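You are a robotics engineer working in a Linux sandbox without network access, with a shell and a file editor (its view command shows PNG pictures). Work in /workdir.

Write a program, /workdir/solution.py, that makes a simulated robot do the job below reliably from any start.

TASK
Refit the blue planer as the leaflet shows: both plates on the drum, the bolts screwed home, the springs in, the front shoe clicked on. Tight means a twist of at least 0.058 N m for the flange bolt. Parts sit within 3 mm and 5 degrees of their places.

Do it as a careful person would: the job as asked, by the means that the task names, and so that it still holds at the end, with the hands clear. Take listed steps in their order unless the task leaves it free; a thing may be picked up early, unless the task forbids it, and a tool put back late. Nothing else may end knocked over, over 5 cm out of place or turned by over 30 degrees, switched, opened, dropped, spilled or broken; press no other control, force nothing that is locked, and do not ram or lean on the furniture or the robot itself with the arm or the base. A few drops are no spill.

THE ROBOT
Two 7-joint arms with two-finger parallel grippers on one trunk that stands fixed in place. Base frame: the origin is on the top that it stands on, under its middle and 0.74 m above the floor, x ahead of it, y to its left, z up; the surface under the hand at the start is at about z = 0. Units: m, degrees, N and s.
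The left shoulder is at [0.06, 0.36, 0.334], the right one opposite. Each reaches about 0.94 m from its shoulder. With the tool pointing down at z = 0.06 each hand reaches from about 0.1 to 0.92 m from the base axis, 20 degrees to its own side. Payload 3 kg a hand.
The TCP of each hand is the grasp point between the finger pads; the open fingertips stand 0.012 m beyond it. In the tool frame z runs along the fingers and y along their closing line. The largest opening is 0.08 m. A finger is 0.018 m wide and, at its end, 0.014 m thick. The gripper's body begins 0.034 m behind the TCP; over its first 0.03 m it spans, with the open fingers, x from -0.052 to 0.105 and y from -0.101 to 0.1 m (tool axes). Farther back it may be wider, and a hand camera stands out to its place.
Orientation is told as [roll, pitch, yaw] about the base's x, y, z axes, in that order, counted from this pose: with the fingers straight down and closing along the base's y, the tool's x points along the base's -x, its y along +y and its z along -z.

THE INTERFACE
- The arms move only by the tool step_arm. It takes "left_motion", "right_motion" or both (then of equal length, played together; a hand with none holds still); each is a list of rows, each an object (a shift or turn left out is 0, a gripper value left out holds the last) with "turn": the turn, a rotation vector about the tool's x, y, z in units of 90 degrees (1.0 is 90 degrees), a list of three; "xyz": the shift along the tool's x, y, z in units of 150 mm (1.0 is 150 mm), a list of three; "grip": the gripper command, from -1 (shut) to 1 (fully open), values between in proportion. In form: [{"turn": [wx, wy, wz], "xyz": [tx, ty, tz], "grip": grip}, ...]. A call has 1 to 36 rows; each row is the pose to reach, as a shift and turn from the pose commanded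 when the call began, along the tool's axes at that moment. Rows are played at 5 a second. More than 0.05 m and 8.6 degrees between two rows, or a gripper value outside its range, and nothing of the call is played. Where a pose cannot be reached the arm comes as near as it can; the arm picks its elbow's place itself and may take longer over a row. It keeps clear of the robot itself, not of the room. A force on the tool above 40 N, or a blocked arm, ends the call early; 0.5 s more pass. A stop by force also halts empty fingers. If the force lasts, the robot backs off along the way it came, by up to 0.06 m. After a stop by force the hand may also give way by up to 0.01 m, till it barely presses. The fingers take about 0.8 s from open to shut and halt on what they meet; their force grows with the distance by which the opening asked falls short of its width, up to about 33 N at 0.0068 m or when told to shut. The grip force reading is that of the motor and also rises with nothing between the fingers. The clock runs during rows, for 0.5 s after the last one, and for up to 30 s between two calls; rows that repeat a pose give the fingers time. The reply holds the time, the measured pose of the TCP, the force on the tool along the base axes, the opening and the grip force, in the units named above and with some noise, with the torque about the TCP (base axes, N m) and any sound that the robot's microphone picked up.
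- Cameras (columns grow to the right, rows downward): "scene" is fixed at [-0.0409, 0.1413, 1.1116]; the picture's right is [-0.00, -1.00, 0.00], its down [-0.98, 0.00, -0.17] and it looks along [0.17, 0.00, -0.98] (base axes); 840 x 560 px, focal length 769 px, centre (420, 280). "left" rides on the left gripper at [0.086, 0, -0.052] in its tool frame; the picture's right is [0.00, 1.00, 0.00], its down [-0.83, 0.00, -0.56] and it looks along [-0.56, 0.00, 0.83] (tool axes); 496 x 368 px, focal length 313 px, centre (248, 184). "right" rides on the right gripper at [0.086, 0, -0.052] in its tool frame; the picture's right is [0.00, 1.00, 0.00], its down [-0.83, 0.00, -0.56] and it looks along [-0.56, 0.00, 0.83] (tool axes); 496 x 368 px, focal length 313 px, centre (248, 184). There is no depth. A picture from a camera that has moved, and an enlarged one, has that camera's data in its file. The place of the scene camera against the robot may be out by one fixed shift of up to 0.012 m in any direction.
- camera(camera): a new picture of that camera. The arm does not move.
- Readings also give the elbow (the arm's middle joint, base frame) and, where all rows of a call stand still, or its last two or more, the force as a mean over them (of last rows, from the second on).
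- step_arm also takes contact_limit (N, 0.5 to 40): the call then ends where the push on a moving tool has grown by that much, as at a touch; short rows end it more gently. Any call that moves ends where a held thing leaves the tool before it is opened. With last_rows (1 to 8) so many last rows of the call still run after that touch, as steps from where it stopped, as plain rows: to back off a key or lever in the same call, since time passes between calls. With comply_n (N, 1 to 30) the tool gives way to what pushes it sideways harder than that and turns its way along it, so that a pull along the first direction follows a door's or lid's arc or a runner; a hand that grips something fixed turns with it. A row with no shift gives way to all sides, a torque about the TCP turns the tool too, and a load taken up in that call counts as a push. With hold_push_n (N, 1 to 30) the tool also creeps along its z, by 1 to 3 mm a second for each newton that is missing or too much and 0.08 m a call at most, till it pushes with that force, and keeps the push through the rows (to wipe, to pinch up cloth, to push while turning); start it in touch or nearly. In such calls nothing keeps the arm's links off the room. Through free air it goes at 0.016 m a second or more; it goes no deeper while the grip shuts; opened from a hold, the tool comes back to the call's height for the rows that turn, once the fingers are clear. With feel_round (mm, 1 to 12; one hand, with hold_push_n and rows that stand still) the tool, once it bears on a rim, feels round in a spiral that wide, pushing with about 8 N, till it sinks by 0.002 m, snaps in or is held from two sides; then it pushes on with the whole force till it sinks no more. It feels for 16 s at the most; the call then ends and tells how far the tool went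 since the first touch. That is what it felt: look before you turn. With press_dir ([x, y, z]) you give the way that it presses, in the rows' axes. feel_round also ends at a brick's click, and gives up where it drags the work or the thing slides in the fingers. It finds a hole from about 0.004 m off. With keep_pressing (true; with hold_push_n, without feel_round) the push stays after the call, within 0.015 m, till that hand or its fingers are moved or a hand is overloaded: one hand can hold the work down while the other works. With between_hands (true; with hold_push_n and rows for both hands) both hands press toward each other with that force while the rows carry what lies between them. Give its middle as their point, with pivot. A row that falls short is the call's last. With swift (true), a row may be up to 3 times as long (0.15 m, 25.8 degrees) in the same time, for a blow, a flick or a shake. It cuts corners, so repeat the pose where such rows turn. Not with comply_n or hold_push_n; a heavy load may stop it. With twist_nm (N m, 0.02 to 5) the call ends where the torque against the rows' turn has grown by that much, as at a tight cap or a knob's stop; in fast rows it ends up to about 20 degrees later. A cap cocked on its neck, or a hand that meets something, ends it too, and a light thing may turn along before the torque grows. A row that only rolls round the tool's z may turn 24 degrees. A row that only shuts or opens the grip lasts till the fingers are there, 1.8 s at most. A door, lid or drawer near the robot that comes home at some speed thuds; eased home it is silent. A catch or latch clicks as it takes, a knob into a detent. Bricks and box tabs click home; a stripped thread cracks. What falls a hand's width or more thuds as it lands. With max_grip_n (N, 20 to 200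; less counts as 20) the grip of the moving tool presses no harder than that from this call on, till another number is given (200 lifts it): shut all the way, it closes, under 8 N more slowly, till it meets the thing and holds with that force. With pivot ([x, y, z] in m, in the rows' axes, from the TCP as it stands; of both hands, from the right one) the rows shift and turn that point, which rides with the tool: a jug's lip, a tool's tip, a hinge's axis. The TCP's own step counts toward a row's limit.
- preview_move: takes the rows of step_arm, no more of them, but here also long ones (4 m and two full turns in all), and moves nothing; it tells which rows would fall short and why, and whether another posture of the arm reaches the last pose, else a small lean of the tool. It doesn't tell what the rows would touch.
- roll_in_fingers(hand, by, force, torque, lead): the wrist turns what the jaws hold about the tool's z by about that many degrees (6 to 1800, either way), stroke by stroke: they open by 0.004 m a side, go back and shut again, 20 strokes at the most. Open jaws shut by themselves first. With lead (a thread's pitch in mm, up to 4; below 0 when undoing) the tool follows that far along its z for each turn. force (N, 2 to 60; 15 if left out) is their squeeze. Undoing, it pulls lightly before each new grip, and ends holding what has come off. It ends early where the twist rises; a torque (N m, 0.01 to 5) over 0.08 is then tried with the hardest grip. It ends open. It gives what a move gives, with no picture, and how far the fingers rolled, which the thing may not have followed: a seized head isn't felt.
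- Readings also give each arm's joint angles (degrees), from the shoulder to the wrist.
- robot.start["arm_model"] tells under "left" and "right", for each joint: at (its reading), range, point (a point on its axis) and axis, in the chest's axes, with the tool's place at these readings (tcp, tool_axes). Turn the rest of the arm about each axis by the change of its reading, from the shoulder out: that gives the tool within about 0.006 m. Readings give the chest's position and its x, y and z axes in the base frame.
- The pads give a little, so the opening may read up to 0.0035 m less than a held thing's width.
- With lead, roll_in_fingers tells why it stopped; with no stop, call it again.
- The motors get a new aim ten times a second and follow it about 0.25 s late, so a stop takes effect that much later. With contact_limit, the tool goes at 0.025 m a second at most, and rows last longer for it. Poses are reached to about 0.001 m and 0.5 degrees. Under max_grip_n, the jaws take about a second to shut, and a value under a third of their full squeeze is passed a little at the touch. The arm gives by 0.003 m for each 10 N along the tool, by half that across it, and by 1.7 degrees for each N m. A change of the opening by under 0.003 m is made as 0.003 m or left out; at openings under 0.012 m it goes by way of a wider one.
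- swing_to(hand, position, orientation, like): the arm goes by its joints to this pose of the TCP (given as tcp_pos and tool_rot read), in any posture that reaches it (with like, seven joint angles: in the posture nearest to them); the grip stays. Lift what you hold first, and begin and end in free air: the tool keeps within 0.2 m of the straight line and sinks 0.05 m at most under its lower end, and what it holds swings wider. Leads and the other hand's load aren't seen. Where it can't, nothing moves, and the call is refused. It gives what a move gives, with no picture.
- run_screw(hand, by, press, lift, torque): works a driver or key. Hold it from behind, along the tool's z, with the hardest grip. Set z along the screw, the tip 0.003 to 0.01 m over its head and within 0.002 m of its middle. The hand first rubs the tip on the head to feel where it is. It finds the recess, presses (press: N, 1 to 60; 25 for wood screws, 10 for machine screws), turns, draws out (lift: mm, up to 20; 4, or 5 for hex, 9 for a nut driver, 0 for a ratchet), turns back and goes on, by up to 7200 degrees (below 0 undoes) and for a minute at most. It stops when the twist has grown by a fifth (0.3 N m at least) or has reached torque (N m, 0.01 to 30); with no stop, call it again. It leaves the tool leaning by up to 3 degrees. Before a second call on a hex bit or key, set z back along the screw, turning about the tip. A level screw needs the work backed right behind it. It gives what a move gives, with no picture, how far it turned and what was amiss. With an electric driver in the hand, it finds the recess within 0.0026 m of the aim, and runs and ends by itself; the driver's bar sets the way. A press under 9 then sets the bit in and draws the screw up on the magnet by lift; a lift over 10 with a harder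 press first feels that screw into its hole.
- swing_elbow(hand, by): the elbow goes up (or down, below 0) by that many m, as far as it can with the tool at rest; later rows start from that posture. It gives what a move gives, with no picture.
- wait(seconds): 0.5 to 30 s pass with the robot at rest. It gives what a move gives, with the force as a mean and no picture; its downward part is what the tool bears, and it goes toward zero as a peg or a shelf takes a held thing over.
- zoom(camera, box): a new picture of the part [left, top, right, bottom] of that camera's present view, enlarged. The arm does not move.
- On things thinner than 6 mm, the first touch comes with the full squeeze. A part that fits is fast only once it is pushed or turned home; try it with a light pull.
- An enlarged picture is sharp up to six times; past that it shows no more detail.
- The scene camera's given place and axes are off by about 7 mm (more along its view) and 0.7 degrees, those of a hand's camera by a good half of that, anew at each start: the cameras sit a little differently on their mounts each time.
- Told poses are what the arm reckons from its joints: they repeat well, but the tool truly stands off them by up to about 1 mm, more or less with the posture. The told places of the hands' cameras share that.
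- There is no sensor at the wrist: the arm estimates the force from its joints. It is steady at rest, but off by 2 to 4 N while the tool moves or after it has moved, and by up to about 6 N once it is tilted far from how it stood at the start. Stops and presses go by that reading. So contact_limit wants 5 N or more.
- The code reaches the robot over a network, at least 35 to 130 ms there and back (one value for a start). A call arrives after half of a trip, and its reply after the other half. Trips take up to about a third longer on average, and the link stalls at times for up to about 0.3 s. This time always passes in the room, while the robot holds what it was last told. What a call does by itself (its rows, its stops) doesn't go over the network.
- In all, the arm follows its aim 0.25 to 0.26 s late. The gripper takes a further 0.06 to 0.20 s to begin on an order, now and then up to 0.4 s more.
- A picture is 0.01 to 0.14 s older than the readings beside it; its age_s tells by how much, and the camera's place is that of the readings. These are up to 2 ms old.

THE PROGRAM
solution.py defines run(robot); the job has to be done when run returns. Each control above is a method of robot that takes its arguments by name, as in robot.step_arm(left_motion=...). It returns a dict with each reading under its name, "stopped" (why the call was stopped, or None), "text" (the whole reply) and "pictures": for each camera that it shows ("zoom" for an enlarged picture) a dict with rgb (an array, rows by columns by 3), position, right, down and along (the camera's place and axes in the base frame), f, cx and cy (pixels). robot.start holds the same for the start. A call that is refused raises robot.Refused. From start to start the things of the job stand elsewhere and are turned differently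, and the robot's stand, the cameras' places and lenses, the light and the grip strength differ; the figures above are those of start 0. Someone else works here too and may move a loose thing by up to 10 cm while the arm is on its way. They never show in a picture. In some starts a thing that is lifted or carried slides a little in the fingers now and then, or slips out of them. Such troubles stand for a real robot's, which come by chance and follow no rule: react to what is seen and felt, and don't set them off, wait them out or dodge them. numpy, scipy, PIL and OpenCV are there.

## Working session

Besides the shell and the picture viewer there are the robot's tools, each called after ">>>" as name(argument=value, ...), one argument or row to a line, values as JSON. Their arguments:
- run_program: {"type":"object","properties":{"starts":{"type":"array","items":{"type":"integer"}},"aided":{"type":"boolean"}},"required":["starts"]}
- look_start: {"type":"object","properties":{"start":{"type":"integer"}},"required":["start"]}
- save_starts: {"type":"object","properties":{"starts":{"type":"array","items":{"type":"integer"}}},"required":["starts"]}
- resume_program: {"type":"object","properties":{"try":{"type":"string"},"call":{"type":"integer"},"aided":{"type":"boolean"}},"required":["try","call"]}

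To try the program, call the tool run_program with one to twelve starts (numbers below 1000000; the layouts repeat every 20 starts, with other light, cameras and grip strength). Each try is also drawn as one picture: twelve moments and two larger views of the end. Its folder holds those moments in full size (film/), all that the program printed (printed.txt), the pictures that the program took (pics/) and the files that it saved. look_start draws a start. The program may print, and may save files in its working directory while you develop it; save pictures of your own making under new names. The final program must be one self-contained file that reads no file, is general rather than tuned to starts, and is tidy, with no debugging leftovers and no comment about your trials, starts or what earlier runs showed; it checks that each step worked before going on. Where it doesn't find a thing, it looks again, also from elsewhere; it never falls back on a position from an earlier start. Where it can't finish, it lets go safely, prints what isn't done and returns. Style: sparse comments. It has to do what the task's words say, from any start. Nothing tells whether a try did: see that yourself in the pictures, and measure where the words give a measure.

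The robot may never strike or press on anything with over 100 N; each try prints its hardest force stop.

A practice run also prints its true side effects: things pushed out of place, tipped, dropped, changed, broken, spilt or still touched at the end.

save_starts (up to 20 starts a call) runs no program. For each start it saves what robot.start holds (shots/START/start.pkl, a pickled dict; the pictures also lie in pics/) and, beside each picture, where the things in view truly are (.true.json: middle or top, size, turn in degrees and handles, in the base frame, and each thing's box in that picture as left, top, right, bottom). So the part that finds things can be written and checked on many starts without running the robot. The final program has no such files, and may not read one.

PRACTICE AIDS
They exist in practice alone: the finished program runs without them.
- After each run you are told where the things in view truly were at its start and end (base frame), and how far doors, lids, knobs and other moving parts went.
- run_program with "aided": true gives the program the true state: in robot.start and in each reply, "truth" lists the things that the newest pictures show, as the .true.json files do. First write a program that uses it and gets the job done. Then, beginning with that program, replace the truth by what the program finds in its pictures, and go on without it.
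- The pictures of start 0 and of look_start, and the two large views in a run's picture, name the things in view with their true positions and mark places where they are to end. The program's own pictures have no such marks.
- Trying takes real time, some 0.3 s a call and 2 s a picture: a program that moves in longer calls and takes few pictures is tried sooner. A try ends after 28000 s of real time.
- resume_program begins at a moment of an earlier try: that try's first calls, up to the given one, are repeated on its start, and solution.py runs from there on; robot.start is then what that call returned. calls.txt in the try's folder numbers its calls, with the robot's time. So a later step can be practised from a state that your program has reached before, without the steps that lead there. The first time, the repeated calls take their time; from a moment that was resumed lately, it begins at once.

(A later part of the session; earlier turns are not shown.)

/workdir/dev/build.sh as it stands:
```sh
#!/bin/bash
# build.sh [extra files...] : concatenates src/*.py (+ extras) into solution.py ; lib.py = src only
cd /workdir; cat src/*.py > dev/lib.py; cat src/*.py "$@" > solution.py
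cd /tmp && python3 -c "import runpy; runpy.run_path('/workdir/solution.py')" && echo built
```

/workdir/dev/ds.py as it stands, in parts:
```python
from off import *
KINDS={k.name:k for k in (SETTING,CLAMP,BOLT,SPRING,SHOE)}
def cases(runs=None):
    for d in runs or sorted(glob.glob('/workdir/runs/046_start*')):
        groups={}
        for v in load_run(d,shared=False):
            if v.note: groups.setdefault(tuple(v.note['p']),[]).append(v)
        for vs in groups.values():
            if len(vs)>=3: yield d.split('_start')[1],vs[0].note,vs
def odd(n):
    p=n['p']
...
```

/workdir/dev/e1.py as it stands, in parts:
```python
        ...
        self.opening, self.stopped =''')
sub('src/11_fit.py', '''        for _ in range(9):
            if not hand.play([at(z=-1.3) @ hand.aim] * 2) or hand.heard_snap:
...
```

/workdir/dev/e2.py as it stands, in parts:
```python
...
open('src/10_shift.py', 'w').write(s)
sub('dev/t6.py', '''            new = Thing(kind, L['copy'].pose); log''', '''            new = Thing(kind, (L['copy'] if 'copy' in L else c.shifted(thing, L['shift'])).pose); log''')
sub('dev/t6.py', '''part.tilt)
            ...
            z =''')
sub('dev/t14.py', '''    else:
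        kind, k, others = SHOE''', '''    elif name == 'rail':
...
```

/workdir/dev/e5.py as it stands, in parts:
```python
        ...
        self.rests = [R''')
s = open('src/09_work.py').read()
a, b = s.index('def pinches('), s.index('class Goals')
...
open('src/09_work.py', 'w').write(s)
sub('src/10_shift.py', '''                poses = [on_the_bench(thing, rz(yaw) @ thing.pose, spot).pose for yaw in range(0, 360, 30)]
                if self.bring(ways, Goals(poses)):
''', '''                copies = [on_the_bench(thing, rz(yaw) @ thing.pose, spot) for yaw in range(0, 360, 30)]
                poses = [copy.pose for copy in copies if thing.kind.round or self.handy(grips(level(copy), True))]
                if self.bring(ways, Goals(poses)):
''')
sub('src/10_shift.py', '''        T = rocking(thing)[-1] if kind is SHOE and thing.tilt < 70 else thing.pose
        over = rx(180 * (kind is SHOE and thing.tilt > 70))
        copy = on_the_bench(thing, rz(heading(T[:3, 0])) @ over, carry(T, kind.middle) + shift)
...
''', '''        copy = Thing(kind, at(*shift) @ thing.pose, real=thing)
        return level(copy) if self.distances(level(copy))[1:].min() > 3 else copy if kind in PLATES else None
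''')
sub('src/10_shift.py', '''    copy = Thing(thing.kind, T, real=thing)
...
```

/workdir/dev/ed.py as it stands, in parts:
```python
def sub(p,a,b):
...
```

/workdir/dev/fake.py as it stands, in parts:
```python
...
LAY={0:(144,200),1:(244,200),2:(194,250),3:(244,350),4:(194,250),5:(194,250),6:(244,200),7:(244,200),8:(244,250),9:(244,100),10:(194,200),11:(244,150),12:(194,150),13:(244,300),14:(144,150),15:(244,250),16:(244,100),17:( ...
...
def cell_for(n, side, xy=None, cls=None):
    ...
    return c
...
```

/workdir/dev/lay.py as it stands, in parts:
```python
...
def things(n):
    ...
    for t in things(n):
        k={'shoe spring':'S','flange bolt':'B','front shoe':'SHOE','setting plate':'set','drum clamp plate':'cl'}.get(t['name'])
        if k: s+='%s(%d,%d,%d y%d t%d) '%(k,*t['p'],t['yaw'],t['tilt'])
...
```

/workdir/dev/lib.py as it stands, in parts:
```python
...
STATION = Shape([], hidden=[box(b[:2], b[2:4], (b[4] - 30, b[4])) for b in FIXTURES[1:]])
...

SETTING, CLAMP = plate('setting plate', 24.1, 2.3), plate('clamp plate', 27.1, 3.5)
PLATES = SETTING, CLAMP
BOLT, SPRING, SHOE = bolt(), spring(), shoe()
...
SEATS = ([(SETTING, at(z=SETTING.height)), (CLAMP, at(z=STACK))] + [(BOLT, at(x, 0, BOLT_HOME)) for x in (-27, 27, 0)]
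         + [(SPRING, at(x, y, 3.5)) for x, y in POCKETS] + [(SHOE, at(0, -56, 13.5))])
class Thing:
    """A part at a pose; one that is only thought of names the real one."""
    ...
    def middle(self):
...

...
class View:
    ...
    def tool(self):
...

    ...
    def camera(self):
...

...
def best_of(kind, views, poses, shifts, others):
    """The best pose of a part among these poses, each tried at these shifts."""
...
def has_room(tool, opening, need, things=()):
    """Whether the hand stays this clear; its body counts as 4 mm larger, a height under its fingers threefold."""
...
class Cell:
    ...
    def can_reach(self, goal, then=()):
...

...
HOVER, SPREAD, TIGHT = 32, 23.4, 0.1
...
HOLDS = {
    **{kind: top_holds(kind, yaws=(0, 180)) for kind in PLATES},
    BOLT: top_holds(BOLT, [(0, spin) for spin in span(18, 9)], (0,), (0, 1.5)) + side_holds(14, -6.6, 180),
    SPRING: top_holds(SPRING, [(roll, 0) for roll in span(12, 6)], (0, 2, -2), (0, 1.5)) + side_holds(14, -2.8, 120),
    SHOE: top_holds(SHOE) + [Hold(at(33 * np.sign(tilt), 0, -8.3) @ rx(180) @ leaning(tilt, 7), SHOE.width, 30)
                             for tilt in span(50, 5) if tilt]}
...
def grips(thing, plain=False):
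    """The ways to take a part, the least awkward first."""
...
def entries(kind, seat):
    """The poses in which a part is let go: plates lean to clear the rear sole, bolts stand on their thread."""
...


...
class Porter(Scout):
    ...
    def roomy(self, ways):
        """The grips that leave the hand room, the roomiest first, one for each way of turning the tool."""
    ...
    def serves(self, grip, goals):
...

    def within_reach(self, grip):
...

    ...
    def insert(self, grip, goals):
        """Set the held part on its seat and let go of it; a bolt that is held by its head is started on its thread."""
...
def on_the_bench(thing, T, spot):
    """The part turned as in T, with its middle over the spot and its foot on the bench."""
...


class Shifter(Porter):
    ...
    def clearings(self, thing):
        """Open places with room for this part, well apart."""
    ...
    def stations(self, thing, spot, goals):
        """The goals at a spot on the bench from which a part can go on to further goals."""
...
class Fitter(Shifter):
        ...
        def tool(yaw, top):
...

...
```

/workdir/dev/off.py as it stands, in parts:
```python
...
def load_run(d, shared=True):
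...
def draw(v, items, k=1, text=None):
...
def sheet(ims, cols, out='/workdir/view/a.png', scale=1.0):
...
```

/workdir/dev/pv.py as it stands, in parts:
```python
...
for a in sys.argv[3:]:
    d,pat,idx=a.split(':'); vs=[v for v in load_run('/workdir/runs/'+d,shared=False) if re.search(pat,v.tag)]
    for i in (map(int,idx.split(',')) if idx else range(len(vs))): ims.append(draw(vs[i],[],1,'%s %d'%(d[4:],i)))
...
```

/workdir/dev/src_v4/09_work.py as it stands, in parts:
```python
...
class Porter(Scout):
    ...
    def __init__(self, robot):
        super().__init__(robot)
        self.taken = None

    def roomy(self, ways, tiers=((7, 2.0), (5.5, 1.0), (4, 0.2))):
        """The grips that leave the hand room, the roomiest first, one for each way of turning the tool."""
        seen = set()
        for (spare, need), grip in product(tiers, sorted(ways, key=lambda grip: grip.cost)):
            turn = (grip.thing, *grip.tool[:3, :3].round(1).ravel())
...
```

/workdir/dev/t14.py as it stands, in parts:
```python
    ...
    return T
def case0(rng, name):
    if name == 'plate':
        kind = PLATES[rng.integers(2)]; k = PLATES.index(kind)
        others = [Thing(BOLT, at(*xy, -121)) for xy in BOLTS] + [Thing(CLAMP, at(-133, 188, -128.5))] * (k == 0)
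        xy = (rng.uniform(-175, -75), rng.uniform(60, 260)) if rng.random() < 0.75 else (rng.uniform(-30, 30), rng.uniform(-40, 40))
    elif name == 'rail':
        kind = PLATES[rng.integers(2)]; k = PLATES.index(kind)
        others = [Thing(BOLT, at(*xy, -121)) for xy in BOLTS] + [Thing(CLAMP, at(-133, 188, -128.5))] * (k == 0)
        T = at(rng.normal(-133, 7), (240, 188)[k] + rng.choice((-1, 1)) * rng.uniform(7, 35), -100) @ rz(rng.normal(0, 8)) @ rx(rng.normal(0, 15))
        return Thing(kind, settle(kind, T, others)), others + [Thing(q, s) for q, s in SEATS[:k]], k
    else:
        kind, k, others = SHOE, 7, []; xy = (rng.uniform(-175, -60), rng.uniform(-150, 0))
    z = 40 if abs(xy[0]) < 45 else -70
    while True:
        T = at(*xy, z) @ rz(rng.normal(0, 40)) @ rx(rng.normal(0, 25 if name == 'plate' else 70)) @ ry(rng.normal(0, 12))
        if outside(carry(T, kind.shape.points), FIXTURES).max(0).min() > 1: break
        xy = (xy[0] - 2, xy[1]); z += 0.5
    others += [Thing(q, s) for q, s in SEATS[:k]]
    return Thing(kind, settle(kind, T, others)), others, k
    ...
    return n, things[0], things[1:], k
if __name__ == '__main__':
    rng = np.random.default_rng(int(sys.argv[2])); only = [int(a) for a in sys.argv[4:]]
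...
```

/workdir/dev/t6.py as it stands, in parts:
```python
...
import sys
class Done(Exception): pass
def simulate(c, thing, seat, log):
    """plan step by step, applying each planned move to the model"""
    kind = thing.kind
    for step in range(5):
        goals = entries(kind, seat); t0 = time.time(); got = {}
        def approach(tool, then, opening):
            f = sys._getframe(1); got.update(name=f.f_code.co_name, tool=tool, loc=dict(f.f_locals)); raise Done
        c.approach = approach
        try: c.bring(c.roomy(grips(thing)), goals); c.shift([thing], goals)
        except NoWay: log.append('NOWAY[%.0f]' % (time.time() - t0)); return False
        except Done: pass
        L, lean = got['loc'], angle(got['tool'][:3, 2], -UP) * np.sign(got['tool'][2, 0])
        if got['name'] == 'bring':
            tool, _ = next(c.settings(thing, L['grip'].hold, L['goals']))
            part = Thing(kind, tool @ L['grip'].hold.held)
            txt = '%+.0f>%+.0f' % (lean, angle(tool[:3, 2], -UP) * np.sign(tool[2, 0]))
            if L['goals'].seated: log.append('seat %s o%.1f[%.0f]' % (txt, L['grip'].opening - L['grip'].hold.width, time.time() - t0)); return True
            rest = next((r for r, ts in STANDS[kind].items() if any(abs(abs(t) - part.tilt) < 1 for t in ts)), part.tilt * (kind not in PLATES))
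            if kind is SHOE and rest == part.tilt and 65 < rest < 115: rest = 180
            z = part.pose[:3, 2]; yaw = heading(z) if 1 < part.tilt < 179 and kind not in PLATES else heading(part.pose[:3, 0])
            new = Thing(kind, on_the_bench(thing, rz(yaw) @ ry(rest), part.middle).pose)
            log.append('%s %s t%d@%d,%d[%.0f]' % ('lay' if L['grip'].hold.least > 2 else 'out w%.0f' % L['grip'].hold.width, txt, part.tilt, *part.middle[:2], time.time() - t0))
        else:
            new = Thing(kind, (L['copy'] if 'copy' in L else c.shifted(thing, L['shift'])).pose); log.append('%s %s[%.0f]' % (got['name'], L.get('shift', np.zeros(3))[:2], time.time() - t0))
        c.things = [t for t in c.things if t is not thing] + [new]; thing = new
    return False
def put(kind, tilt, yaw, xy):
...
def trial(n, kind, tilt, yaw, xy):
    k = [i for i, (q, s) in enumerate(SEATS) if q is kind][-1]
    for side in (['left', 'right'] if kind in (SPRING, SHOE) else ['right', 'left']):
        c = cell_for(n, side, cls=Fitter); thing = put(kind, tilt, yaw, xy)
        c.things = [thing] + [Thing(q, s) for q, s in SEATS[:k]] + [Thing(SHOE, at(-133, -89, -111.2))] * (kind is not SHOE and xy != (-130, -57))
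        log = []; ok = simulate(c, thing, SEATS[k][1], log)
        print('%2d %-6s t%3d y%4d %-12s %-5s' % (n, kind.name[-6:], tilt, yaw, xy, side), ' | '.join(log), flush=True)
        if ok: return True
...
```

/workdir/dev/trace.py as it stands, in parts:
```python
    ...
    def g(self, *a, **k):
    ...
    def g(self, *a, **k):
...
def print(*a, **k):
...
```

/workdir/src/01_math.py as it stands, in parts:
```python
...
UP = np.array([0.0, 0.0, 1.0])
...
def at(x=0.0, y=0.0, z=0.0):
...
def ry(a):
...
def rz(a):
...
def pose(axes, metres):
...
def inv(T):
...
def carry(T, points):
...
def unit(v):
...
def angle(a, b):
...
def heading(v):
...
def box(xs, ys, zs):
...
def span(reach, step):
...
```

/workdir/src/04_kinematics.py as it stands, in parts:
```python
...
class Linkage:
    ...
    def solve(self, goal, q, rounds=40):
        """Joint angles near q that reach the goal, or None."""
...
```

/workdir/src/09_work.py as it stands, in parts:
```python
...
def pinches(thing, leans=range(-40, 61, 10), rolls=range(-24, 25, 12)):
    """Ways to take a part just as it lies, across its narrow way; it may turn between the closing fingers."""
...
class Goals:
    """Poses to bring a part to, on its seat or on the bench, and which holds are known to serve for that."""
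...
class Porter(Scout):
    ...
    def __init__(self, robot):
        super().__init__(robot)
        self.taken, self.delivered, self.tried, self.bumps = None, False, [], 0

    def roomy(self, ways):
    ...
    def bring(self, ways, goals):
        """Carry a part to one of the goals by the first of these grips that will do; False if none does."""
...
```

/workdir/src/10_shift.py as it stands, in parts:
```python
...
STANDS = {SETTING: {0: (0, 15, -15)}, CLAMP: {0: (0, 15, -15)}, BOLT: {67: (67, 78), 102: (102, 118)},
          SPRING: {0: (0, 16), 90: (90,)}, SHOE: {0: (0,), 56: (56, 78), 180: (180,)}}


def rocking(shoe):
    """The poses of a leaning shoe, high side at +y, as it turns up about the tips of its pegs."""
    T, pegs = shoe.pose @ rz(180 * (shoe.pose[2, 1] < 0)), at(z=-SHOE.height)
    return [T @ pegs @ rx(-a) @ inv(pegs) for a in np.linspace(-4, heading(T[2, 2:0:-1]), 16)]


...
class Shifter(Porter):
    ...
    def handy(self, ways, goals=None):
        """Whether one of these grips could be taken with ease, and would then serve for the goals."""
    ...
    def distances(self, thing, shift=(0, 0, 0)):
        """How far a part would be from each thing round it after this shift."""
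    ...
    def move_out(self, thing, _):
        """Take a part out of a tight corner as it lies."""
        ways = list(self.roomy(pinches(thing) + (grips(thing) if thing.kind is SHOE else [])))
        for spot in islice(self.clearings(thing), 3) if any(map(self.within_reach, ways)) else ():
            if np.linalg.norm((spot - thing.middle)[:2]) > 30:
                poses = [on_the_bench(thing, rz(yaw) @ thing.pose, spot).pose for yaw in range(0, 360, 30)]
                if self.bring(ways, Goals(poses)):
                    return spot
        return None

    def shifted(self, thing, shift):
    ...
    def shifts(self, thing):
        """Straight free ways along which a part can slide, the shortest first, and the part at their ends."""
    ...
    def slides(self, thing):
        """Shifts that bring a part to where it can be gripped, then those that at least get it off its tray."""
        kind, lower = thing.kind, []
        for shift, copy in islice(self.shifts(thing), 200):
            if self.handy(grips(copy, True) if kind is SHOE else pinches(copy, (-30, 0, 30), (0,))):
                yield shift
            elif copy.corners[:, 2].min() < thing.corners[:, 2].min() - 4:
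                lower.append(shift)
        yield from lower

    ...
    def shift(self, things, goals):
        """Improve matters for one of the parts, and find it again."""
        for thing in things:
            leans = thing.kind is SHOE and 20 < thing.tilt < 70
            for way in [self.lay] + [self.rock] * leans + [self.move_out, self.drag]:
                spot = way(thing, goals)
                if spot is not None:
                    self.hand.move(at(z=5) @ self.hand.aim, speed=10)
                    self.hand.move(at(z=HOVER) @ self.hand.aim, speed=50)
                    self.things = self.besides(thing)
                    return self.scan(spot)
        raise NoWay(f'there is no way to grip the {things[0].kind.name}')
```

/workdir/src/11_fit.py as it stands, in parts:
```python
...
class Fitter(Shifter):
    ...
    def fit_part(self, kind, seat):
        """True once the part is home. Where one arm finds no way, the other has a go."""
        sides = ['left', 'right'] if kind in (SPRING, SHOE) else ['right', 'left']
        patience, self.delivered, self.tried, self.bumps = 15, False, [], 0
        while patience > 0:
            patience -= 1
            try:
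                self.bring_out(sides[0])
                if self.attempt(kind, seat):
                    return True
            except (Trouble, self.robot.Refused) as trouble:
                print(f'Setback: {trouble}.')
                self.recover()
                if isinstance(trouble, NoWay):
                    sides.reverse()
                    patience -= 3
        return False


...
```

```bash
cd /workdir; grep -n "self.corners" src/02_models.py src/01_math.py; cat dev/ed.py
```

```text
src/01_math.py:165:        self.corners = np.vstack([*solids, *hidden] or [self.points])
def sub(p,a,b):
    p='/workdir/'+p; s=open(p).read(); assert s.count(a)==1,(p,a,s.count(a)); open(p,'w').write(s.replace(a,b))
```

```bash
cd /workdir; sed -i "2s#src/02_models.py#src/01_math.py#" dev/e5.py; PYTHONPATH=dev python3 dev/e5.py && dev/build.sh dev/rec.py dev/trace.py dev/noscrew.py; cd dev; export OMP_NUM_THREADS=1; (timeout 400 python3 t14.py rail 0 24 > /tmp/p0.txt 2>&1 &) ; timeout 400 python3 t14.py shoe 1 16 > /tmp/p1.txt 2>&1; sleep 5; cat /tmp/p0.txt /tmp/p1.txt | cut -c1-200
```

```text
built
0 n17 clamp [-134.  179. -134.] yaw -4 roll 67 pitch -1 r: out w5 -20>-20 t67@20,-249[5] | seat +20>+26 o5.5[0]
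1 n10 clamp [-143.  161. -135.] yaw 0 roll -56 pitch 1 r: out w18 -0>-0 t55@-119,380[5] | seat +40>+43 o5.5[0]
2 n19 setti [-135.  227. -136.] yaw -9 roll 36 pitch -6 r: out w11 +41>+41 t36@-119,380[5] | seat -0>-17 o5.5[0]
3 n10 clamp [-129.  204. -138.] yaw -2 roll -34 pitch 0 r: drag [-24.   0.][10] | out w23 -0>-0 t34@-119,380[4] | seat -10>-20 o5.5[0]
4 n9 clamp [-139.  208. -144.] yaw -0 roll -0 pitch -0 r: out w27 -0>-0 t0@-120,380[4] | seat -0>-17 o5.5[0]
5 n13 setti [-137.  222. -145.] yaw -0 roll 0 pitch 0 r: drag [-24. -12.][10] | out w23 -12>-12 t0@-259,-39[6] | seat +40>+43 o5.5[0]
6 n9 setti [-131.  262. -145.] yaw -4 roll 0 pitch 0 r: drag [12.  0.][7] | out w24 -0>-0 t0@-120,380[4] | seat -0>-17 o5.5[0]
7 n15 setti [-128.  261. -145.] yaw 3 roll -0 pitch 0 r: out w24 -0>-0 t0@-260,30[11] | seat -20>-26 o5.5[0]
8 n6 clamp [-136.  178. -134.] yaw -6 roll 41 pitch -5 r: out w25 -12>-12 t41@-50,380[5] | seat -0>-17 o5.5[0]
9 n5 clamp [-125.  169. -140.] yaw -0 roll -20 pitch -0 r: drag [-24.   0.][10] | out w27 +23>+23 t20@-50,-250[6] | seat +30>+34 o5.5[0]
10 n5 setti [-126.  256. -136.] yaw -16 roll -26 pitch 8 r: out w24 +16>+16 t26@-50,-249[5] | seat +20>+26 o5.5[0]
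11 n2 clamp [-128.  177. -129.] yaw 13 roll -3 pitch -1 r: out w27 -30>-30 t3@-50,-249[5] | seat +20>+26 o5.5[0]
12 n18 setti [-134.  253. -137.] yaw 4 roll -41 pitch -1 r: drag [12. 12.][13] | out w20 -0>-0 t41@-260,-40[6] | seat +40>+43 o5.5[0]
13 n13 clamp [-124.  206. -137.] yaw 5 roll -31 pitch -2 r: drag [-12. -12.][9] | out w24 -10>-10 t31@-260,-40[6] | seat -20>-26 o5.5[0]
14 n12 clamp [-126.  205. -135.] yaw -13 roll -24 pitch 6 r: out w27 -23>-23 t24@-50,310[6] | seat -0>-17 o5.5[0]
15 n14 clamp [-137.  200. -133.] yaw 14 roll -28 pitch -7 r: out w26 -0>-0 t28@-49,310[3] | seat -0>-17 o5.5[0]
16 n3 clamp [-127.  222. -137.] yaw -6 roll 29 pitch -3 r: drag [ 0. 12.][16] | out w24 -0>-0 t28@-260,-39[7] | seat -0>-17 o5.5[0]
17 n0 setti [-133.  252. -137.] yaw -0 roll -44 pitch -1 r: drag [12. 12.][30] | out w19 -0>-0 t43@-50,380[7] | seat -10>-20 o5.5[0]
18 n6 clamp [-128.  171. -137.] yaw -6 roll 31 pitch -3 r: drag [-12.  12.][8] | out w25 -0>-0 t31@-49,380[5] | seat -0>-17 o5.5[0]
19 n7 setti [-127.  261. -145.] yaw -1 roll 0 pitch 0 r: out w22 -16>-16 t0@-50,380[5] | seat -0>-17 o5.5[0]
20 n17 clamp [-133.  165. -135.] yaw -6 roll -52 pitch 1 r: NOWAY[20]
20 n17 clamp [-133.  165. -135.] yaw -6 roll -52 pitch 1 l: out w7 +23>+23 t51@19,-250[4] | seat -0>-17 o5.5[0]
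21 n16 setti [-140.  216. -138.] yaw -8 roll -17 pitch 11 r: drag [-12.   0.][8] | out w24 -0>-0 t19@-119,380[4] | seat -0>-17 o5.5[0]
22 n19 setti [-126.  262. -145.] yaw 1 roll -0 pitch 0 r: out w24 -0>-0 t0@-120,380[4] | seat -0>-17 o5.5[0]
23 n10 clamp [-124.  167. -136.] yaw 1 roll -44 pitch -1 r: drag [-24.   0.][9] | out w18 -12>-12 t44@-120,380[4] | seat -20>-26 o5.5[0]
1 n10 front [-112.  -62. -129.] yaw -10 roll -29 pitch 4 l: out w59 -24>-24 t28@20,-250[13] | seat -29>-0 o7.0[0]
2 n12 front [-120.  -76. -109.] yaw -11 roll 38 pitch -1 l: out w48 -0>-0 t37@-50,-249[3] | seat -2>-40 o7.0[0]
3 n8 front [-158.  -68. -129.] yaw 26 roll -38 pitch -2 l: out w56 +32>+32 t38@-49,450[6] | out w58 +10>+10 t38@-50,-179[5] | out w58 +10>+10 t38@-50,450[5] | out w58 +10>+10 t38@-50,-179[5] | out w58
3 n8 front [-158.  -68. -129.] yaw 26 roll -38 pitch -2 r: out w56 +32>+32 t38@-259,30[13] | out w58 +10>+10 t38@-260,170[11] | out w58 +10>+10 t38@-260,30[10] | out w58 -10>-10 t38@-260,169[11] | sea
4 n12 front [-106.   -7. -121.] yaw -71 roll -169 pitch 6 l: drag [-84.  60.][13] | lay +5>+5 t179@-50,-250[32] | lay +15>+15 t179@-50,380[36] | lay +15>+15 t179@-50,-250[30] | lay +15>+15 t179@-50,38
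4 n12 front [-106.   -7. -121.] yaw -71 roll -169 pitch 6 r: drag [-108.    0.][31] | out w7 +38>+38 t179@-120,450[8] | lay -5>-5 t179@-50,310[16] | lay -5>-5 t179@-119,450[16] | lay -5>-5 t179@-50,31
5 n16 front [-112.  -31. -124.] yaw -42 roll -48 pitch 18 l: out w12 -30>-30 t50@-120,380[12] | seat +50>-0 o7.0[0]
6 n14 front [-109.  -34. -121.] yaw -1 roll -180 pitch 8 l: out w7 -10>-10 t171@20,-249[3] | out w58 -0>-0 t171@160,-180[2] | out w58 -0>-0 t171@20,-250[2] | out w58 -0>-0 t171@160,-180[2] | out w58 -
```

```bash
cd /workdir; python3 - <<'EOF'
import sys; sys.path.insert(0,'dev')
from ed import sub
sub('src/10_shift.py', '''        return level(copy) if self.distances(level(copy))[1:].min() > 3 else copy if kind in PLATES else None
''', '''        if self.distances(level(copy))[1:].min() > 3:
            return level(copy)
        return copy if kind in PLATES and (thing.tilt < 8 or abs(unit(shift) @ thing.pose[:3, 0]) > 0.9) else None
''')
sub('dev/t6.py', '''            log.append('%s %s t%d@''', '''            if not kind.round and SETTLE: new = Thing(kind, SETTLE[0](kind, at(z=1) @ part.pose, []))
            log.append('%s %s t%d@''')
sub('dev/t6.py', 'class Done(', 'SETTLE = []\nclass Done(')
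sub('dev/t14.py', 'def case0(', 'SETTLE.append(settle)\ndef case0(')
sub('dev/t6.py', "part.tilt, *part.middle[:2], time.time() - t0))", "part.tilt, *part.middle[:2], time.time() - t0) + '>%d' % new.tilt)")
EOF
dev/build.sh dev/rec.py dev/trace.py dev/noscrew.py; cd dev; export OMP_NUM_THREADS=1; (timeout 400 python3 t6.py other 0 > /tmp/p0.txt 2>&1 &) ; timeout 400 python3 t14.py shoe 1 16 3 6 > /tmp/p1.txt 2>&1; sleep 5; cat /tmp/p0.txt /tmp/p1.txt | cut -c1-250
```

```text
built
Traceback (most recent call last):
  File "/workdir/dev/t6.py", line 53, in <module>
    trial(int(rng.integers(20)), kind, tilt, int(rng.integers(360)) if xy != (-130, -57) else 0, xy)
    ~~~~~^^^^^^^^^^^^^^^^^^^^^^^^^^^^^^^^^^^^^^^^^^^^^^^^^^^^^^^^^^^^^^^^^^^^^^^^^^^^^^^^^^^^^^^^^^^
  File "/workdir/dev/t6.py", line 44, in trial
    log = []; ok = simulate(c, thing, SEATS[k][1], log)
                   ~~~~~~~~^^^^^^^^^^^^^^^^^^^^^^^^^^^^
  File "/workdir/dev/t6.py", line 15, in simulate
    try: c.bring(c.roomy(grips(thing)), goals); c.shift([thing], goals)
                                                ~~~~~~~^^^^^^^^^^^^^^^^
  File "/workdir/dev/lib.py", line 1710, in shift
    spot = way(thing, goals)
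  File "/workdir/dev/lib.py", line 1604, in move_out
    for spot in islice(self.clearings(thing), 3) if any(map(self.within_reach, ways)) else ():
                ^^^^^^^^^^^^^^^^^^^^^^^^^^^^^^^^^^^^^^^^^^^^^^^^^^^^^^^^^^^^^^^^^^^^^^^^^^^^^
  File "/workdir/dev/lib.py", line 1570, in clearings
    if (np.linalg.norm(self.unseen - spot, axis=1) < 50).any():
                       ~~~~~~~~~~~~^~~~~~
TypeError: unsupported operand type(s) for -: 'NoneType' and 'float'
3 n8 front [-158.  -68. -129.] yaw 26 roll -38 pitch -2 l: out w56 +32>+32 t38@-49,450[7]>42 | rock [0. 0.][1] | seat -10>-10 o7.0[0]
6 n14 front [-109.  -34. -121.] yaw -1 roll -180 pitch 8 l: out w7 -10>-10 t171@20,-249[3]>179 | lay -5>-5 t179@160,-180[6]>179 | lay -5>-5 t179@19,-249[6]>179 | lay -5>-5 t179@160,-180[6]>179 | lay -5>-5 t179@19,-250[6]>179
6 n14 front [-109.  -34. -121.] yaw -1 roll -180 pitch 8 r: out w8 -26>-26 t171@-50,310[6]>179 | lay -5>-5 t179@-50,450[18]>179 | lay -5>-5 t179@-49,310[17]>179 | lay -5>-5 t179@-49,450[19]>179 | lay -5>-5 t179@-49,310[17]>179
```

```bash
cd /workdir/dev; sed -i "s/c = cell_for(n, side, cls=Fitter); thing = put/c = cell_for(n, side, cls=Fitter); c.unseen = np.zeros((0, 3)); thing = put/" t6.py; cat > t15.py <<'EOF'
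from t14 import *
c = cell_for(14, 'left', cls=Fitter); c.unseen = np.zeros((0, 3)); seat = entries(SHOE, SEATS[7][1])
th = put(SHOE, 180, 0, (20, -250)); c.things = [th]
for spot in islice(c.clearings(th), 3):
    g1 = c.stations(th, spot, seat); g2 = c.stations(th, spot, g1)
    f = lambda g: sorted({(round(angle(T[:3, 2], UP)), round(heading(T[:3, 1])) % 180) for T in g.poses})
    print(spot, f(g1), f(g2))
    for yaw in range(0, 180, 30):
        t = on_the_bench(th, rz(yaw) @ ry(180), spot); c.things = [t]; t.real = t
        ways = list(c.roomy(grips(t)))
        print(yaw, len(ways), [(round(angle(g.tool[:3, 2], -UP) * np.sign(g.tool[2, 0])), c.within_reach(g)) for g in ways if c.serves(g, g1)])
    c.things = [th]
EOF
python3 t15.py
```

```text
[  20. -250. -152.] [(0, 0), (0, 30), (0, 60), (0, 90), (0, 120), (0, 150), (56, 0), (56, 30), (56, 60), (56, 90), (56, 120), (78, 0), (78, 30), (78, 60), (78, 90), (78, 120)] [(0, 0), (0, 30), (0, 60), (0, 90), (0, 120), (0, 150), (56, 0), (56, 30), (56, 60), (56, 90), (56, 120), (78, 0), (78, 30), (78, 60), (78, 90), (78, 120)]
0 0 []
30 0 []
60 13 []
90 10 []
120 13 []
150 4 []
[ 160. -180. -152.] [(0, 0), (0, 30), (0, 60), (0, 150), (56, 0), (56, 30), (56, 60), (56, 150), (78, 0), (78, 30), (78, 60), (78, 150)] [(0, 0), (0, 30), (0, 60), (0, 150), (56, 0), (56, 30), (56, 60), (56, 150), (78, 0), (78, 30), (78, 60), (78, 150)]
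0 10 []
30 1 []
60 14 []
90 9 []
120 11 []
150 11 []
[ 160.  -40. -152.] [(0, 30), (0, 150), (56, 30), (78, 30)] [(0, 30), (0, 150), (56, 30), (78, 30)]
0 0 []
30 0 []
60 0 []
90 3 []
120 13 []
150 1 []
```

```bash
cd /workdir/dev; cat > t15.py <<'EOF'
from t14 import *
for n in (14, 10, 9):
  c = cell_for(n, 'left', cls=Fitter); c.unseen = np.zeros((0, 3)); seat = entries(SHOE, SEATS[7][1])
  th = put(SHOE, 180, 0, (20, -250)); c.things = [th]
  for spot in islice(c.clearings(th), 2):
    g1 = c.stations(th, spot, seat)
    print(n, spot)
    for hold in [h for h in HOLDS[SHOE] if h.cost == 30][:5:2]:
        tools = g1.poses @ inv(hold.held); tools = tools[tools[:, 2, 2] < -0.25]
        room = [T for T in tools if has_room(at(z=2) @ T, 62, 0.5)]
        lean = lambda T: round(angle(T[:3, 2], -UP) * np.sign(T[2, 0]))
        picks = [on_the_bench(th, rz(a) @ ry(180), spot).pose @ hold.meets for a in range(0, 360, 30)]
        print('  pick lean', lean(picks[0]), 'room', sum(has_room(T, 65, 2) for T in picks), 'reach', sum(has_room(T, 65, 2) and c.can_reach(at(z=HOVER) @ T, [T]) for T in picks), 'set leans', {lean(T) for T in tools}, 'room', [lean(T) for T in room], 'reach', sum(c.can_reach(at(z=HOVER) @ T, [T]) for T in room))
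    for hold in [h for h in HOLDS[SHOE] if h.cost == 30][-1:-6:-2]:
        tools = g1.poses @ inv(hold.held); tools = tools[tools[:, 2, 2] < -0.25]
        room = [T for T in tools if has_room(at(z=2) @ T, 62, 0.5)]
        picks = [on_the_bench(th, rz(a) @ ry(180), spot).pose @ hold.meets for a in range(0, 360, 30)]
        print('  pick lean', lean(picks[0]), 'room', sum(has_room(T, 65, 2) for T in picks), 'reach', sum(has_room(T, 65, 2) and c.can_reach(at(z=HOVER) @ T, [T]) for T in picks), 'set leans', {lean(T) for T in tools}, 'room', len(room), 'reach', sum(c.can_reach(at(z=HOVER) @ T, [T]) for T in room))
    break
EOF
python3 t15.py
```

```text
14 [  20. -250. -152.]
  pick lean -50 room 0 reach 0 set leans {74, 52} room [52, 52] reach 0
  pick lean -40 room 0 reach 0 set leans {62} room [62, 62] reach 0
  pick lean -30 room 0 reach 0 set leans {72} room [] reach 0
  pick lean 50 room 0 reach 0 set leans {-52, -74} room 0 reach 0
  pick lean 40 room 3 reach 0 set leans {-62} room 0 reach 0
  pick lean 30 room 2 reach 0 set leans {-72} room 0 reach 0
10 [ -50.  450. -152.]
  pick lean -50 room 0 reach 0 set leans {74, 52} room [74, 52, 74, 52, 74, 52, 74, 52, 74, 52, 74, 52] reach 1
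  pick lean -40 room 0 reach 0 set leans {62} room [62, 62, 62, 62, 62, 62] reach 0
  pick lean -30 room 0 reach 0 set leans {72} room [72, 72, 72, 72, 72, 72] reach 0
  pick lean 50 room 0 reach 0 set leans {-52, -74} room 6 reach 0
  pick lean 40 room 8 reach 1 set leans {-62} room 0 reach 0
  pick lean 30 room 10 reach 3 set leans {-72} room 0 reach 0
9 [-120.  380. -152.]
  pick lean -50 room 0 reach 0 set leans {74, 52} room [74, 52, 74, 52, 74, 52, 74, 52, 74, 52, 74, 52, 74, 52] reach 4
  pick lean -40 room 0 reach 0 set leans {62} room [62, 62, 62, 62, 62, 62, 62] reach 2
  pick lean -30 room 0 reach 0 set leans {72} room [72, 72, 72, 72, 72, 72, 72] reach 2
  pick lean 50 room 0 reach 0 set leans {-52, -74} room 7 reach 1
  pick lean 40 room 12 reach 6 set leans {-62} room 0 reach 0
  pick lean 30 room 12 reach 5 set leans {-72} room 0 reach 0
```

```bash
cd /workdir; python3 - <<'EOF'
import sys; sys.path.insert(0,'dev')
from ed import sub
sub('src/10_shift.py', "SHOE: {0: (0,), 56: (56, 78), 180: (180,)}}", "SHOE: {0: (0,), 56: (56, 78), 90: (87,), 180: (180,)}}")
sub('src/10_shift.py', '''        ways = list(self.roomy(pinches(thing) + (grips(thing) if thing.kind is SHOE else [])))
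''', '''        if any(np.linalg.norm((spot - thing.middle)[:2]) < 45 for spot in self.visited):
            return None
        ways = list(self.roomy(pinches(thing) + (grips(thing) if thing.kind is SHOE else [])))
''')
sub('src/10_shift.py', '''            if np.linalg.norm((spot - thing.middle)[:2]) > 30:
                copies = [on_the_bench(thing, rz(yaw) @ thing.pose, spot) for yaw in range(0, 360, 30)]
                poses = [copy.pose for copy in copies if thing.kind.round or self.handy(grips(level(copy), True))]
                if self.bring(ways, Goals(poses)):
                    return spot
''', '''            copies = [on_the_bench(thing, rz(yaw) @ thing.pose, spot) for yaw in range(0, 360, 30)]
            poses = [copy.pose for copy in copies if thing.kind.round or self.handy(grips(level(copy), True))]
            if self.bring(ways, Goals(poses)):
                self.visited.append(spot)
                return spot
''')
sub('src/09_work.py', "self.taken, self.delivered, self.tried, self.bumps = None, False, [], 0\n", "self.taken = None\n        self.start_afresh()\n\n    def start_afresh(self):\n        self.delivered, self.tried, self.visited, self.bumps = False, [], [], 0\n")
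sub('src/11_fit.py', "patience, self.delivered, self.tried, self.bumps = 15, False, [], 0\n", "patience = 15\n        self.start_afresh()\n")
sub('src/11_fit.py', "                    sides.reverse()\n", "                    sides.reverse()\n                    self.visited = []\n")
sub('src/10_shift.py', '''        kind, lower = thing.kind, []
        for shift, copy in islice(self.shifts(thing), 200):
            if self.handy(grips(copy, True) if kind is SHOE else pinches(copy, (-30, 0, 30), (0,))):
''', '''        def handy(part):
            return self.handy(grips(part, True) if part.kind is SHOE else pinches(part, (-30, 0, 30), (0,)))

        lower = []
        for shift, copy in islice(self.shifts(thing), 0 if thing.tilt % 180 < 20 and handy(thing) else 200):
            if handy(copy):
''')
sub('src/10_shift.py', "0 if thing.tilt % 180 < 20 and handy(thing) else 200", "0 if handy(thing) and not leans(thing) else 200")
sub('src/10_shift.py', '''            leans = thing.kind is SHOE and 20 < thing.tilt < 70
            for way in [self.lay] + [self.rock] * leans + ''', '''            for way in [self.lay] + [self.rock] * leans(thing) + ''')
sub('src/10_shift.py', '''def rocking(shoe):''', '''def leans(thing):
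    return thing.kind is SHOE and 20 < thing.tilt < 70


def rocking(shoe):''')
sub('dev/t6.py', "            log.append('%s %s t%d@", "            if L['grip'].hold.least <= 2 or 'move_out' in got['stack']: c.visited.append(part.middle)\n            log.append('%s %s t%d@")
sub('dev/t6.py', "got.update(name=", "got.update(stack=f.f_back.f_code.co_name, name=")
sub('dev/t6.py', "('lay' if L['grip'].hold.least > 2 else", "('lay' if got['stack'] == 'lay' else")
EOF
dev/build.sh dev/rec.py dev/trace.py dev/noscrew.py; cd dev; cat > t17.py <<'EOF'
from t14 import *
for n in map(int, sys.argv[1:]):
    thing = put(SHOE, 180, 20 * n, (-125, -180))
    for side in ('left', 'right', 'left'):
        c = cell_for(n, side, cls=Fitter); c.things = [thing]; c.unseen = np.zeros((0, 3)); log = []
        ok = simulate(c, thing, SEATS[7][1], log); thing = c.things[-1]
        print(n, LAY[n], side[0], ' | '.join(log), flush=True)
        if ok: break
EOF
export OMP_NUM_THREADS=1; (timeout 500 python3 t17.py 14 10 9 3 0 > /tmp/p0.txt 2>&1 &) ; timeout 500 python3 t17.py 2 1 12 13 8 11 > /tmp/p1.txt 2>&1; sleep 20; cat /tmp/p0.txt /tmp/p1.txt | cut -c1-250
```

```text
built
14 (144, 150) l drag [72.  0.][12] | out w58 +5>+5 t179@20,-250[6]>179 | NOWAY[9]
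14 (144, 150) r out w7 +38>+38 t179@-50,309[6]>179 | NOWAY[19]
14 (144, 150) l out w7 +32>+32 t179@160,-180[6]>179 | NOWAY[8]
10 (194, 200) l out w58 +30>+30 t179@-50,450[11]>179 | NOWAY[132]
10 (194, 200) r out w7 +32>+32 t179@-120,380[5]>179 | NOWAY[28]
10 (194, 200) l lay +35>-58 t87@-50,450[29]>89 | lay +40>+74 t56@-50,450[12]>55 | seat +46>-10 o7.0[0]
2 (194, 250) l lay +5>+5 t179@-120,-179[34]>179 | lay -20>+73 t87@-119,-180[13]>90 | seat +50>-40 o7.0[0]
1 (244, 200) l lay +5>+5 t179@-50,450[31]>179 | lay -20>+73 t87@-50,450[9]>89 | seat +50>-40 o7.0[0]
12 (194, 150) l out w58 -0>-0 t179@-50,-250[4]>179 | NOWAY[33]
12 (194, 150) r out w7 +32>+32 t179@-50,310[9]>179 | NOWAY[15]
12 (194, 150) l lay -25>+68 t87@-50,380[29]>89 | lay +40>+74 t56@-50,380[14]>55 | seat +36>-20 o7.0[0]
13 (244, 300) l lay +35>-58 t87@-120,450[14]>86 | seat +47>-40 o7.0[0]
8 (244, 250) l lay -20>+73 t87@-50,450[9]>89 | seat +50>-40 o7.0[0]
11 (244, 150) l out w58 +5>+5 t179@-50,380[33]>179 | lay +10>+10 t179@-50,380[25]>179 | lay +45>-57 t78@-50,380[9]>55 | seat +36>-20 o7.0[0]
```

```bash
cd /workdir; for s in 6 7 12; do echo == $s; grep -E "examine|PRINT|pick" runs/049_start$s/trace.txt | awk '$1>330' | sed -E 's/ +/ /g; s/\[ /[/g' | cut -c1-150 | head -14; done; echo; grep -E "examine|PRINT" runs/049_start0/trace.txt | awk '$1>200' | sed -E 's/ +/ /g; s/\[ /[/g' | cut -c1-150 | head -24; cat dev/t9.py dev/off.py
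```

```text
== 6
 333 examine -> front shoe@[-126.3 -145. -132.7] yaw 91 tilt 8 err [1. -0.4 -0.6] tilt 8 [0.17, 1.51, 1.51] [9s] 
 354 examine -> spring@[-114.5 -31.3 -137.5] yaw 116 tilt 0 err [0.6 -0.5 0.6] tilt 0 [2.27] [3s] 
 368 examine -> spring@[-128. -61.2 -137.5] yaw 115 tilt 0 err [0.2 -0.5 0.6] tilt 0 [1.98] [3s] 
 385 pick (grip spring@[-114.3 -31.2 -137.5] yaw 114 tilt 0 err [0.8 -0.5 -31.4] tilt 0 tool [-116.9 -32.2 -123.5 1.9 -9.9 22.2] w 14 o 21.0) -> None 
 448 examine -> bolt@[-164.4 -61.6 -142.2] yaw 29 tilt 0 err [-136.8 -61.9 -150. ] tilt 0 [1.05, 1.27] [9s] 
 595 examine -> None [0.44, 0.43, 0.21] [25s] 
 640 examine -> None [0.44, 0.31, 0.4] [16s] 
 687 examine -> None [0.35, 0.54, 0.44] [11s] 
 708 examine -> None [0.63, 0.31, 0.37] [16s] 
 758 examine -> None [0.44, 0.32, 0.46] [14s] 
 792 examine -> None [0.34, 0.32, 0.31] [24s] 
 872 examine RAISED NoWay there is no way to look there []
 895 PRINT Setback: no spring was found.
 934 examine -> front shoe@[-125.6 -144.6 -132.5] yaw 91 tilt 8 err [0.7 0.7 -0.2] tilt 8 [0.2, 1.4, 1.4] [9s] 
== 7
 349 examine -> spring@[-126.8 -60.1 -137.5] yaw 119 tilt 0 err [-0.7 -0.8 0.7] tilt 0 [1.93] [3s] 
 364 examine -> spring@[-114. -31.3 -137.5] yaw 116 tilt 0 err [-0.9 -1. 0.6] tilt 0 [2.22] [3s] 
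 380 pick (grip spring@[-114. -31. -137.5] yaw 112 tilt 0 err [12.1 28.3 0.7] tilt 0 tool [-116.4 -32.2 -123.5 1.8 -9.9 21.1] w 14 o 21.0) -> None [0s
 440 examine -> bolt@[-165. -62.1 -143.6] yaw 50 tilt 0 err [-138.8 -62.8 -151.7] tilt 0 [1.21, 1.24] [8s] 
 582 examine -> None [0.3, 0.41, 0.25] [25s] 
 626 examine -> None [0.86, 0.38, 0.31] [18s] 
 675 examine -> None [0.31, 0.37, 0.4] [13s] 
 698 examine -> None [0.75, 0.34, 0.32] [14s] 
 745 examine -> None [0.79, 0.3, 0.29] [17s] 
 782 examine -> None [0.29, 0.37, 0.29] [21s] 
 858 examine -> None [0.93, 0.43, 0.31] [17s] 
 894 PRINT Setback: no spring was found.
 944 examine -> front shoe@[-138.6 -163.9 -138.4] yaw 3 tilt 41 err [-0.6 -2.2 -1. ] tilt 42 [0.24, 1.2, 1.2] [12s] 
 976 examine -> spring@[-165.1 -61.4 -137.5] yaw 1 tilt 0 err [-0.2 -0.8 -0.1] tilt 0 [1.55, 1.03, 1.55] [10s] 
== 12
 337 examine -> spring@[-105.4 -54.9 -137.5] yaw 119 tilt 0 err [0.5 -0.8 0.6] tilt 0 [2.05] [2s] 
 348 examine -> bolt@[-156.6 -51.5 -142.2] yaw 42 tilt 0 err [-129.8 -52.2 -150.2] tilt 0 [1.21, 1.22] [9s] 
 348 PRINT Setback: there is no way to grip the spring.
 409 examine -> front shoe@[-134.5 -146.7 -135.1] yaw -74 tilt 42 err [0.3 0.1 -1. ] tilt 42 [0.19, 1.27, 1.26] [9s] 
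 434 examine -> spring@[-155.9 -49.8 -136.4] yaw -1 tilt 11 err [1.5 1.9 1.7] tilt 0 [1.52, 1.04, 2.0] [15s] 
 464 examine -> spring@[-105.4 -53.8 -137.5] yaw 121 tilt 0 err [1. 1. 0.6] tilt 0 [2.17] [4s] 
 477 pick (grip spring@[-156.2 -50.3 -137.5] yaw -3 tilt 0 err [1.2 1.3 0.6] tilt 0 tool [-158.2 -50.3 -122.2 -6.8 -27.1 -69. ] w 14 o 21.0) RAISED Tr
 477 PRINT Setback: the fingers met something on their way to the spring.
 505 examine -> front shoe@[-134.9 -146.5 -135.1] yaw -74 tilt 42 err [-0. 0.3 -1. ] tilt 42 [0.18, 1.27, 1.26] [9s] 
 526 examine -> spring@[-105.7 -54.2 -137.5] yaw 121 tilt 0 err [0.7 0.7 0.6] tilt 0 [2.22] [3s] 
 546 examine -> spring@[-156. -50. -135.8] yaw 121 tilt 13 err [1.4 1.6 2.3] tilt 0 [1.55, 1.08, 1.95] [13s] 
 568 pick (grip spring@[-156.2 -50.6 -137.5] yaw 115 tilt 0 err [1.2 1. 0.6] tilt 0 tool [-158.7 -49.1 -121.3 -8.1 -24. -62.6] w 14 o 21.0) RAISED Tro
 568 PRINT Setback: the fingers met something on their way to the spring.
 597 examine -> front shoe@[-134.5 -146.6 -135.2] yaw -74 tilt 42 err [0.3 0.1 -1. ] tilt 42 [0.19, 1.27, 1.27] [9s] 

 312 PRINT Setback: the fingers met something on their way to the bolt.
 333 examine -> bolt@[-186.1 174.3 -144.6] yaw -39 tilt 102 err [-0.2 0.1 0.4] tilt 102 [0.38, 1.19, 0.37] [24s] 
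 402 PRINT Setback: the fingers met something on their way to the bolt.
 423 examine -> bolt@[-186. 174.2 -144.9] yaw -39 tilt 102 err [-0.2 0.1 0.1] tilt 102 [0.4, 0.82, 0.39] [25s] 
 527 examine -> bolt@[19.7 -250.7 -144.7] yaw 20 tilt 102 err [-0.6 -0.9 0.2] tilt 102 [0.35, 1.5, 1.5] [13s] 
 564 PRINT Setback: the right arm finds no way there.
 632 examine -> None [0.35, 0.68, 0.4] [25s] 
 676 examine -> front shoe@[-137. -161.6 -138. ] yaw 6 tilt 41 err [-1.4 0.5 -0.1] tilt 42 [0.22, 1.32, 1.32] [6s] 
 697 examine -> bolt@[19.4 -250.7 -142.5] yaw 143 tilt 103 err [-1.6 0.5 2.4] tilt 102 [0.36, 0.66, 0.38] [23s] 
 785 examine -> None [0.34, 0.63, 0.3] [23s] 
 842 examine -> spring@[-114.9 -32.8 -137.5] yaw -120 tilt 0 err [-1.6 0.2 0.5] tilt 0 [2.16] [2s] 
 862 examine RAISED NoWay there is no way to look there []
 885 examine RAISED NoWay there is no way to look there []
 893 examine -> None [0.39, 0.4, 0.26] [14s] 
 955 examine RAISED NoWay there is no way to look there []
 971 examine -> spring@[-130.6 -64.3 -135.5] yaw 179 tilt 13 err [-1.4 -1.2 2.5] tilt 0 [1.26, 1.03, 1.7] [9s] 
 994 examine RAISED NoWay there is no way to look there []
 1033 examine RAISED NoWay there is no way to look there []
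 1051 examine -> None [0.49, 0.28, 0.23] [16s] 
 1207 PRINT Setback: no bolt was found.
 1274 examine -> spring@[-113.7 -30.8 -137.5] yaw 119 tilt 0 err [0.1 0.1 0.5] tilt 0 [1.7, 0.96, 1.7] [11s] 
 1308 examine RAISED NoWay there is no way to look there []
 1335 examine RAISED NoWay there is no way to look there []
 1338 examine RAISED NoWay there is no way to look there []
# examine on the drop dataset
from ds import *
from fake import *
LOG=[]
_b,_t=lib.best_of,lib.tumbled
def b(kind,*a):
    r=_b(kind,*a); LOG.append('%s%s%.2f'%(kind.name[:2],'~' if sys._getframe(1).f_code.co_name=='tumbled' else ' ',r[1])); return r
lib.best_of=b
part=int(sys.argv[1])
for i,(s,n,vs) in enumerate(cases()):
    if i%2!=part: continue
    c=cell_for(int(s)%20,'right',cls=Fitter); c.pair=lambda *a: vs[1:3]
    mask=unlike_wood(vs[0])
    known=[Thing(KINDS[k],T) for k,T in n['known']]
    for t in known: mask&=~cover(vs[0],t.corners,3)
    c.things=known
    ps=patches(vs[0],mask); uv=vs[0].pixels(n['p'])
    ps=[p for p in ps if cv2.pointPolygonTest(p[2].astype(np.float32),tuple(map(float,uv)),True)>-8]
    head='%2s %-7s %s t%3d'%(s,n['kind'][:7],n['p'].round(),n['t']['tilt'])
    if not ps: print(head,'NO PATCH',flush=True); continue
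    LOG.clear(); t0=time.time()
    t=c.examine(vs[0].camera[:3,3],*ps[0][:2])
    print(head,'L%3.0f'%ps[0][1],'->','%s t%3.0f e%s'%(t.kind.name[:7],t.tilt,(t.middle-n['p']).round()) if t else 'NONE','|',*LOG,'%.0fs'%(time.time()-t0),flush=True)
import sys; sys.path.insert(0,'/workdir/dev')
from lib import *
import lib, pickle, glob, json, time, os
from PIL import Image, ImageDraw
np.set_printoptions(precision=2, suppress=True, linewidth=160)
class FakeHand:
    def __init__(s, side): s.side, s.mount, s.told_mount = side, MOUNT, MOUNT
def load_run(d, shared=True):
    meta = pickle.load(open(d + '/views.pkl', 'rb'))
    fs = [f for f in sorted(glob.glob(d + '/pics/*.png'), key=lambda f: int(os.path.basename(f).split('_')[0])) if not os.path.basename(f).startswith('000_') and 'scene' not in f]
    hands = {s: FakeHand(s) for s in ('left', 'right')}
    out = []
    for m, f in zip(meta, fs):
        pic = json.load(open(f[:-4] + '.json')); pic['rgb'] = np.array(Image.open(f).convert('RGB'))
        h = hands[m['side']] if shared else FakeHand(m['side'])
        h.mount, h.told_mount, h.planer, h.base = m['mount'], m.get('told_mount', MOUNT), m.get('planer'), m.get('base')
        v = View(pic, h, m.get('told', m['tool'] @ MOUNT), m['opening']); v.tag, v.file, v.meta, v.note = m['tag'], f, m, m.get('note')
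        out.append(v)
    return out
def draw(v, items, k=1, text=None):
    im = cv2.resize(v.rgb, None, fx=k, fy=k, interpolation=cv2.INTER_CUBIC)
    for shape, T, col in items:
        _, uv, _, _ = v.edges(shape, inv(v.camera) @ T, v.fingers() if shape not in getattr(lib,'PADS',{}).values() else [])
        for u in (uv + 0.5) * k - 0.5: cv2.circle(im, (int(round(u[0])), int(round(u[1]))), 0 if k < 2 else 1, col, -1)
    if text: cv2.putText(im, text, (4, 14), 0, 0.45, (255, 255, 0), 1)
    return im
def sheet(ims, cols, out='/workdir/view/a.png', scale=1.0):
    ims = [cv2.resize(i, None, fx=scale, fy=scale, interpolation=cv2.INTER_AREA) if scale != 1 else i for i in ims]
    h, w = max(i.shape[0] for i in ims), max(i.shape[1] for i in ims)
    S = np.zeros((h * -(-len(ims) // cols), w * cols, 3), np.uint8)
    for j, i in enumerate(ims): S[j // cols * h:j // cols * h + i.shape[0], j % cols * w:j % cols * w + i.shape[1]] = i
    Image.fromarray(S).save(out)
```

```bash
cd /workdir/dev; cat > t18.py <<'EOF'
# examine pairs of runs: collect (views, truth) ; t18.py RUN ... prints worth at the true pose
from fake import *
KN = {'setting plate': SETTING, 'drum clamp plate': CLAMP, 'flange bolt': BOLT, 'shoe spring': SPRING, 'front shoe': SHOE}
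def pairs(d):
    vs = load_run('/workdir/runs/' + d, shared=False); out = []; i = 0
    while i < len(vs):
        if vs[i].tag.startswith('view<pair<examine'):
            j = i
            while j + 1 < len(vs) and vs[j + 1].tag == vs[i].tag: j += 1
            if j > i:
                a, b = vs[j - 1], vs[j]; scan = next(v for v in vs[i::-1] if v.tag.startswith('view<scan'))
                out.append((j, scan, [a, b]))
            i = j
        i += 1
    return out
def aim(views):
    A, b = 0, 0
    for v in views:
        d = v.camera[:3, :3] @ unit(np.r_[(v.size / 2 - v.centre) / v.f, 1]); P = np.eye(3) - np.outer(d, d); A = A + P; b = b + P @ v.camera[:3, 3]
    return np.linalg.solve(A, b)
def truth(views, spot):
    ts = [(KN[t['name']], carry(views[0].hand.base, np.array(t['centre']) * 1000), t) for v in views for t in v.meta['truth'] or [] if t['name'] in KN]
    return min(ts, key=lambda t: np.linalg.norm(t[1] - spot), default=None)
if __name__ == '__main__':
    ims = []
    for d in sys.argv[1:]:
        for j, scan, views in pairs(d):
            spot = aim(views); t = truth(views, spot)
            if t and t[0] is SPRING and np.linalg.norm(t[1] - spot) < 25 and t[1][1] < -45 and t[1][0] < -150 and len(ims) < 6:
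                print(d, j, 'spot', spot.round(1), 'true', t[1].round(1), t[2]['tilt'])
                T, w = best_of(SPRING, views, [at(*t[1]) @ R for R in SPRING.rests[:6]], box(span(2, 1), span(2, 1), span(2, 1)), [(STATION, np.eye(4), -1)])
                print('   near truth', carry(T, SPRING.middle).round(1), Thing(SPRING, T).tilt, w)
                ims += [draw(v, [], 1, d) for v in views]; break
    sheet(ims, 3, scale=0.8)
EOF
python3 t18.py 049_start6 049_start7 049_start12
```

```text
Traceback (most recent call last):
  File "/workdir/dev/t18.py", line 34, in <module>
    sheet(ims, 3, scale=0.8)
    ~~~~~^^^^^^^^^^^^^^^^^^^
  File "/workdir/dev/off.py", line 29, in sheet
    h, w = max(i.shape[0] for i in ims), max(i.shape[1] for i in ims)
           ~~~^^^^^^^^^^^^^^^^^^^^^^^^^
ValueError: max() iterable argument is empty
```

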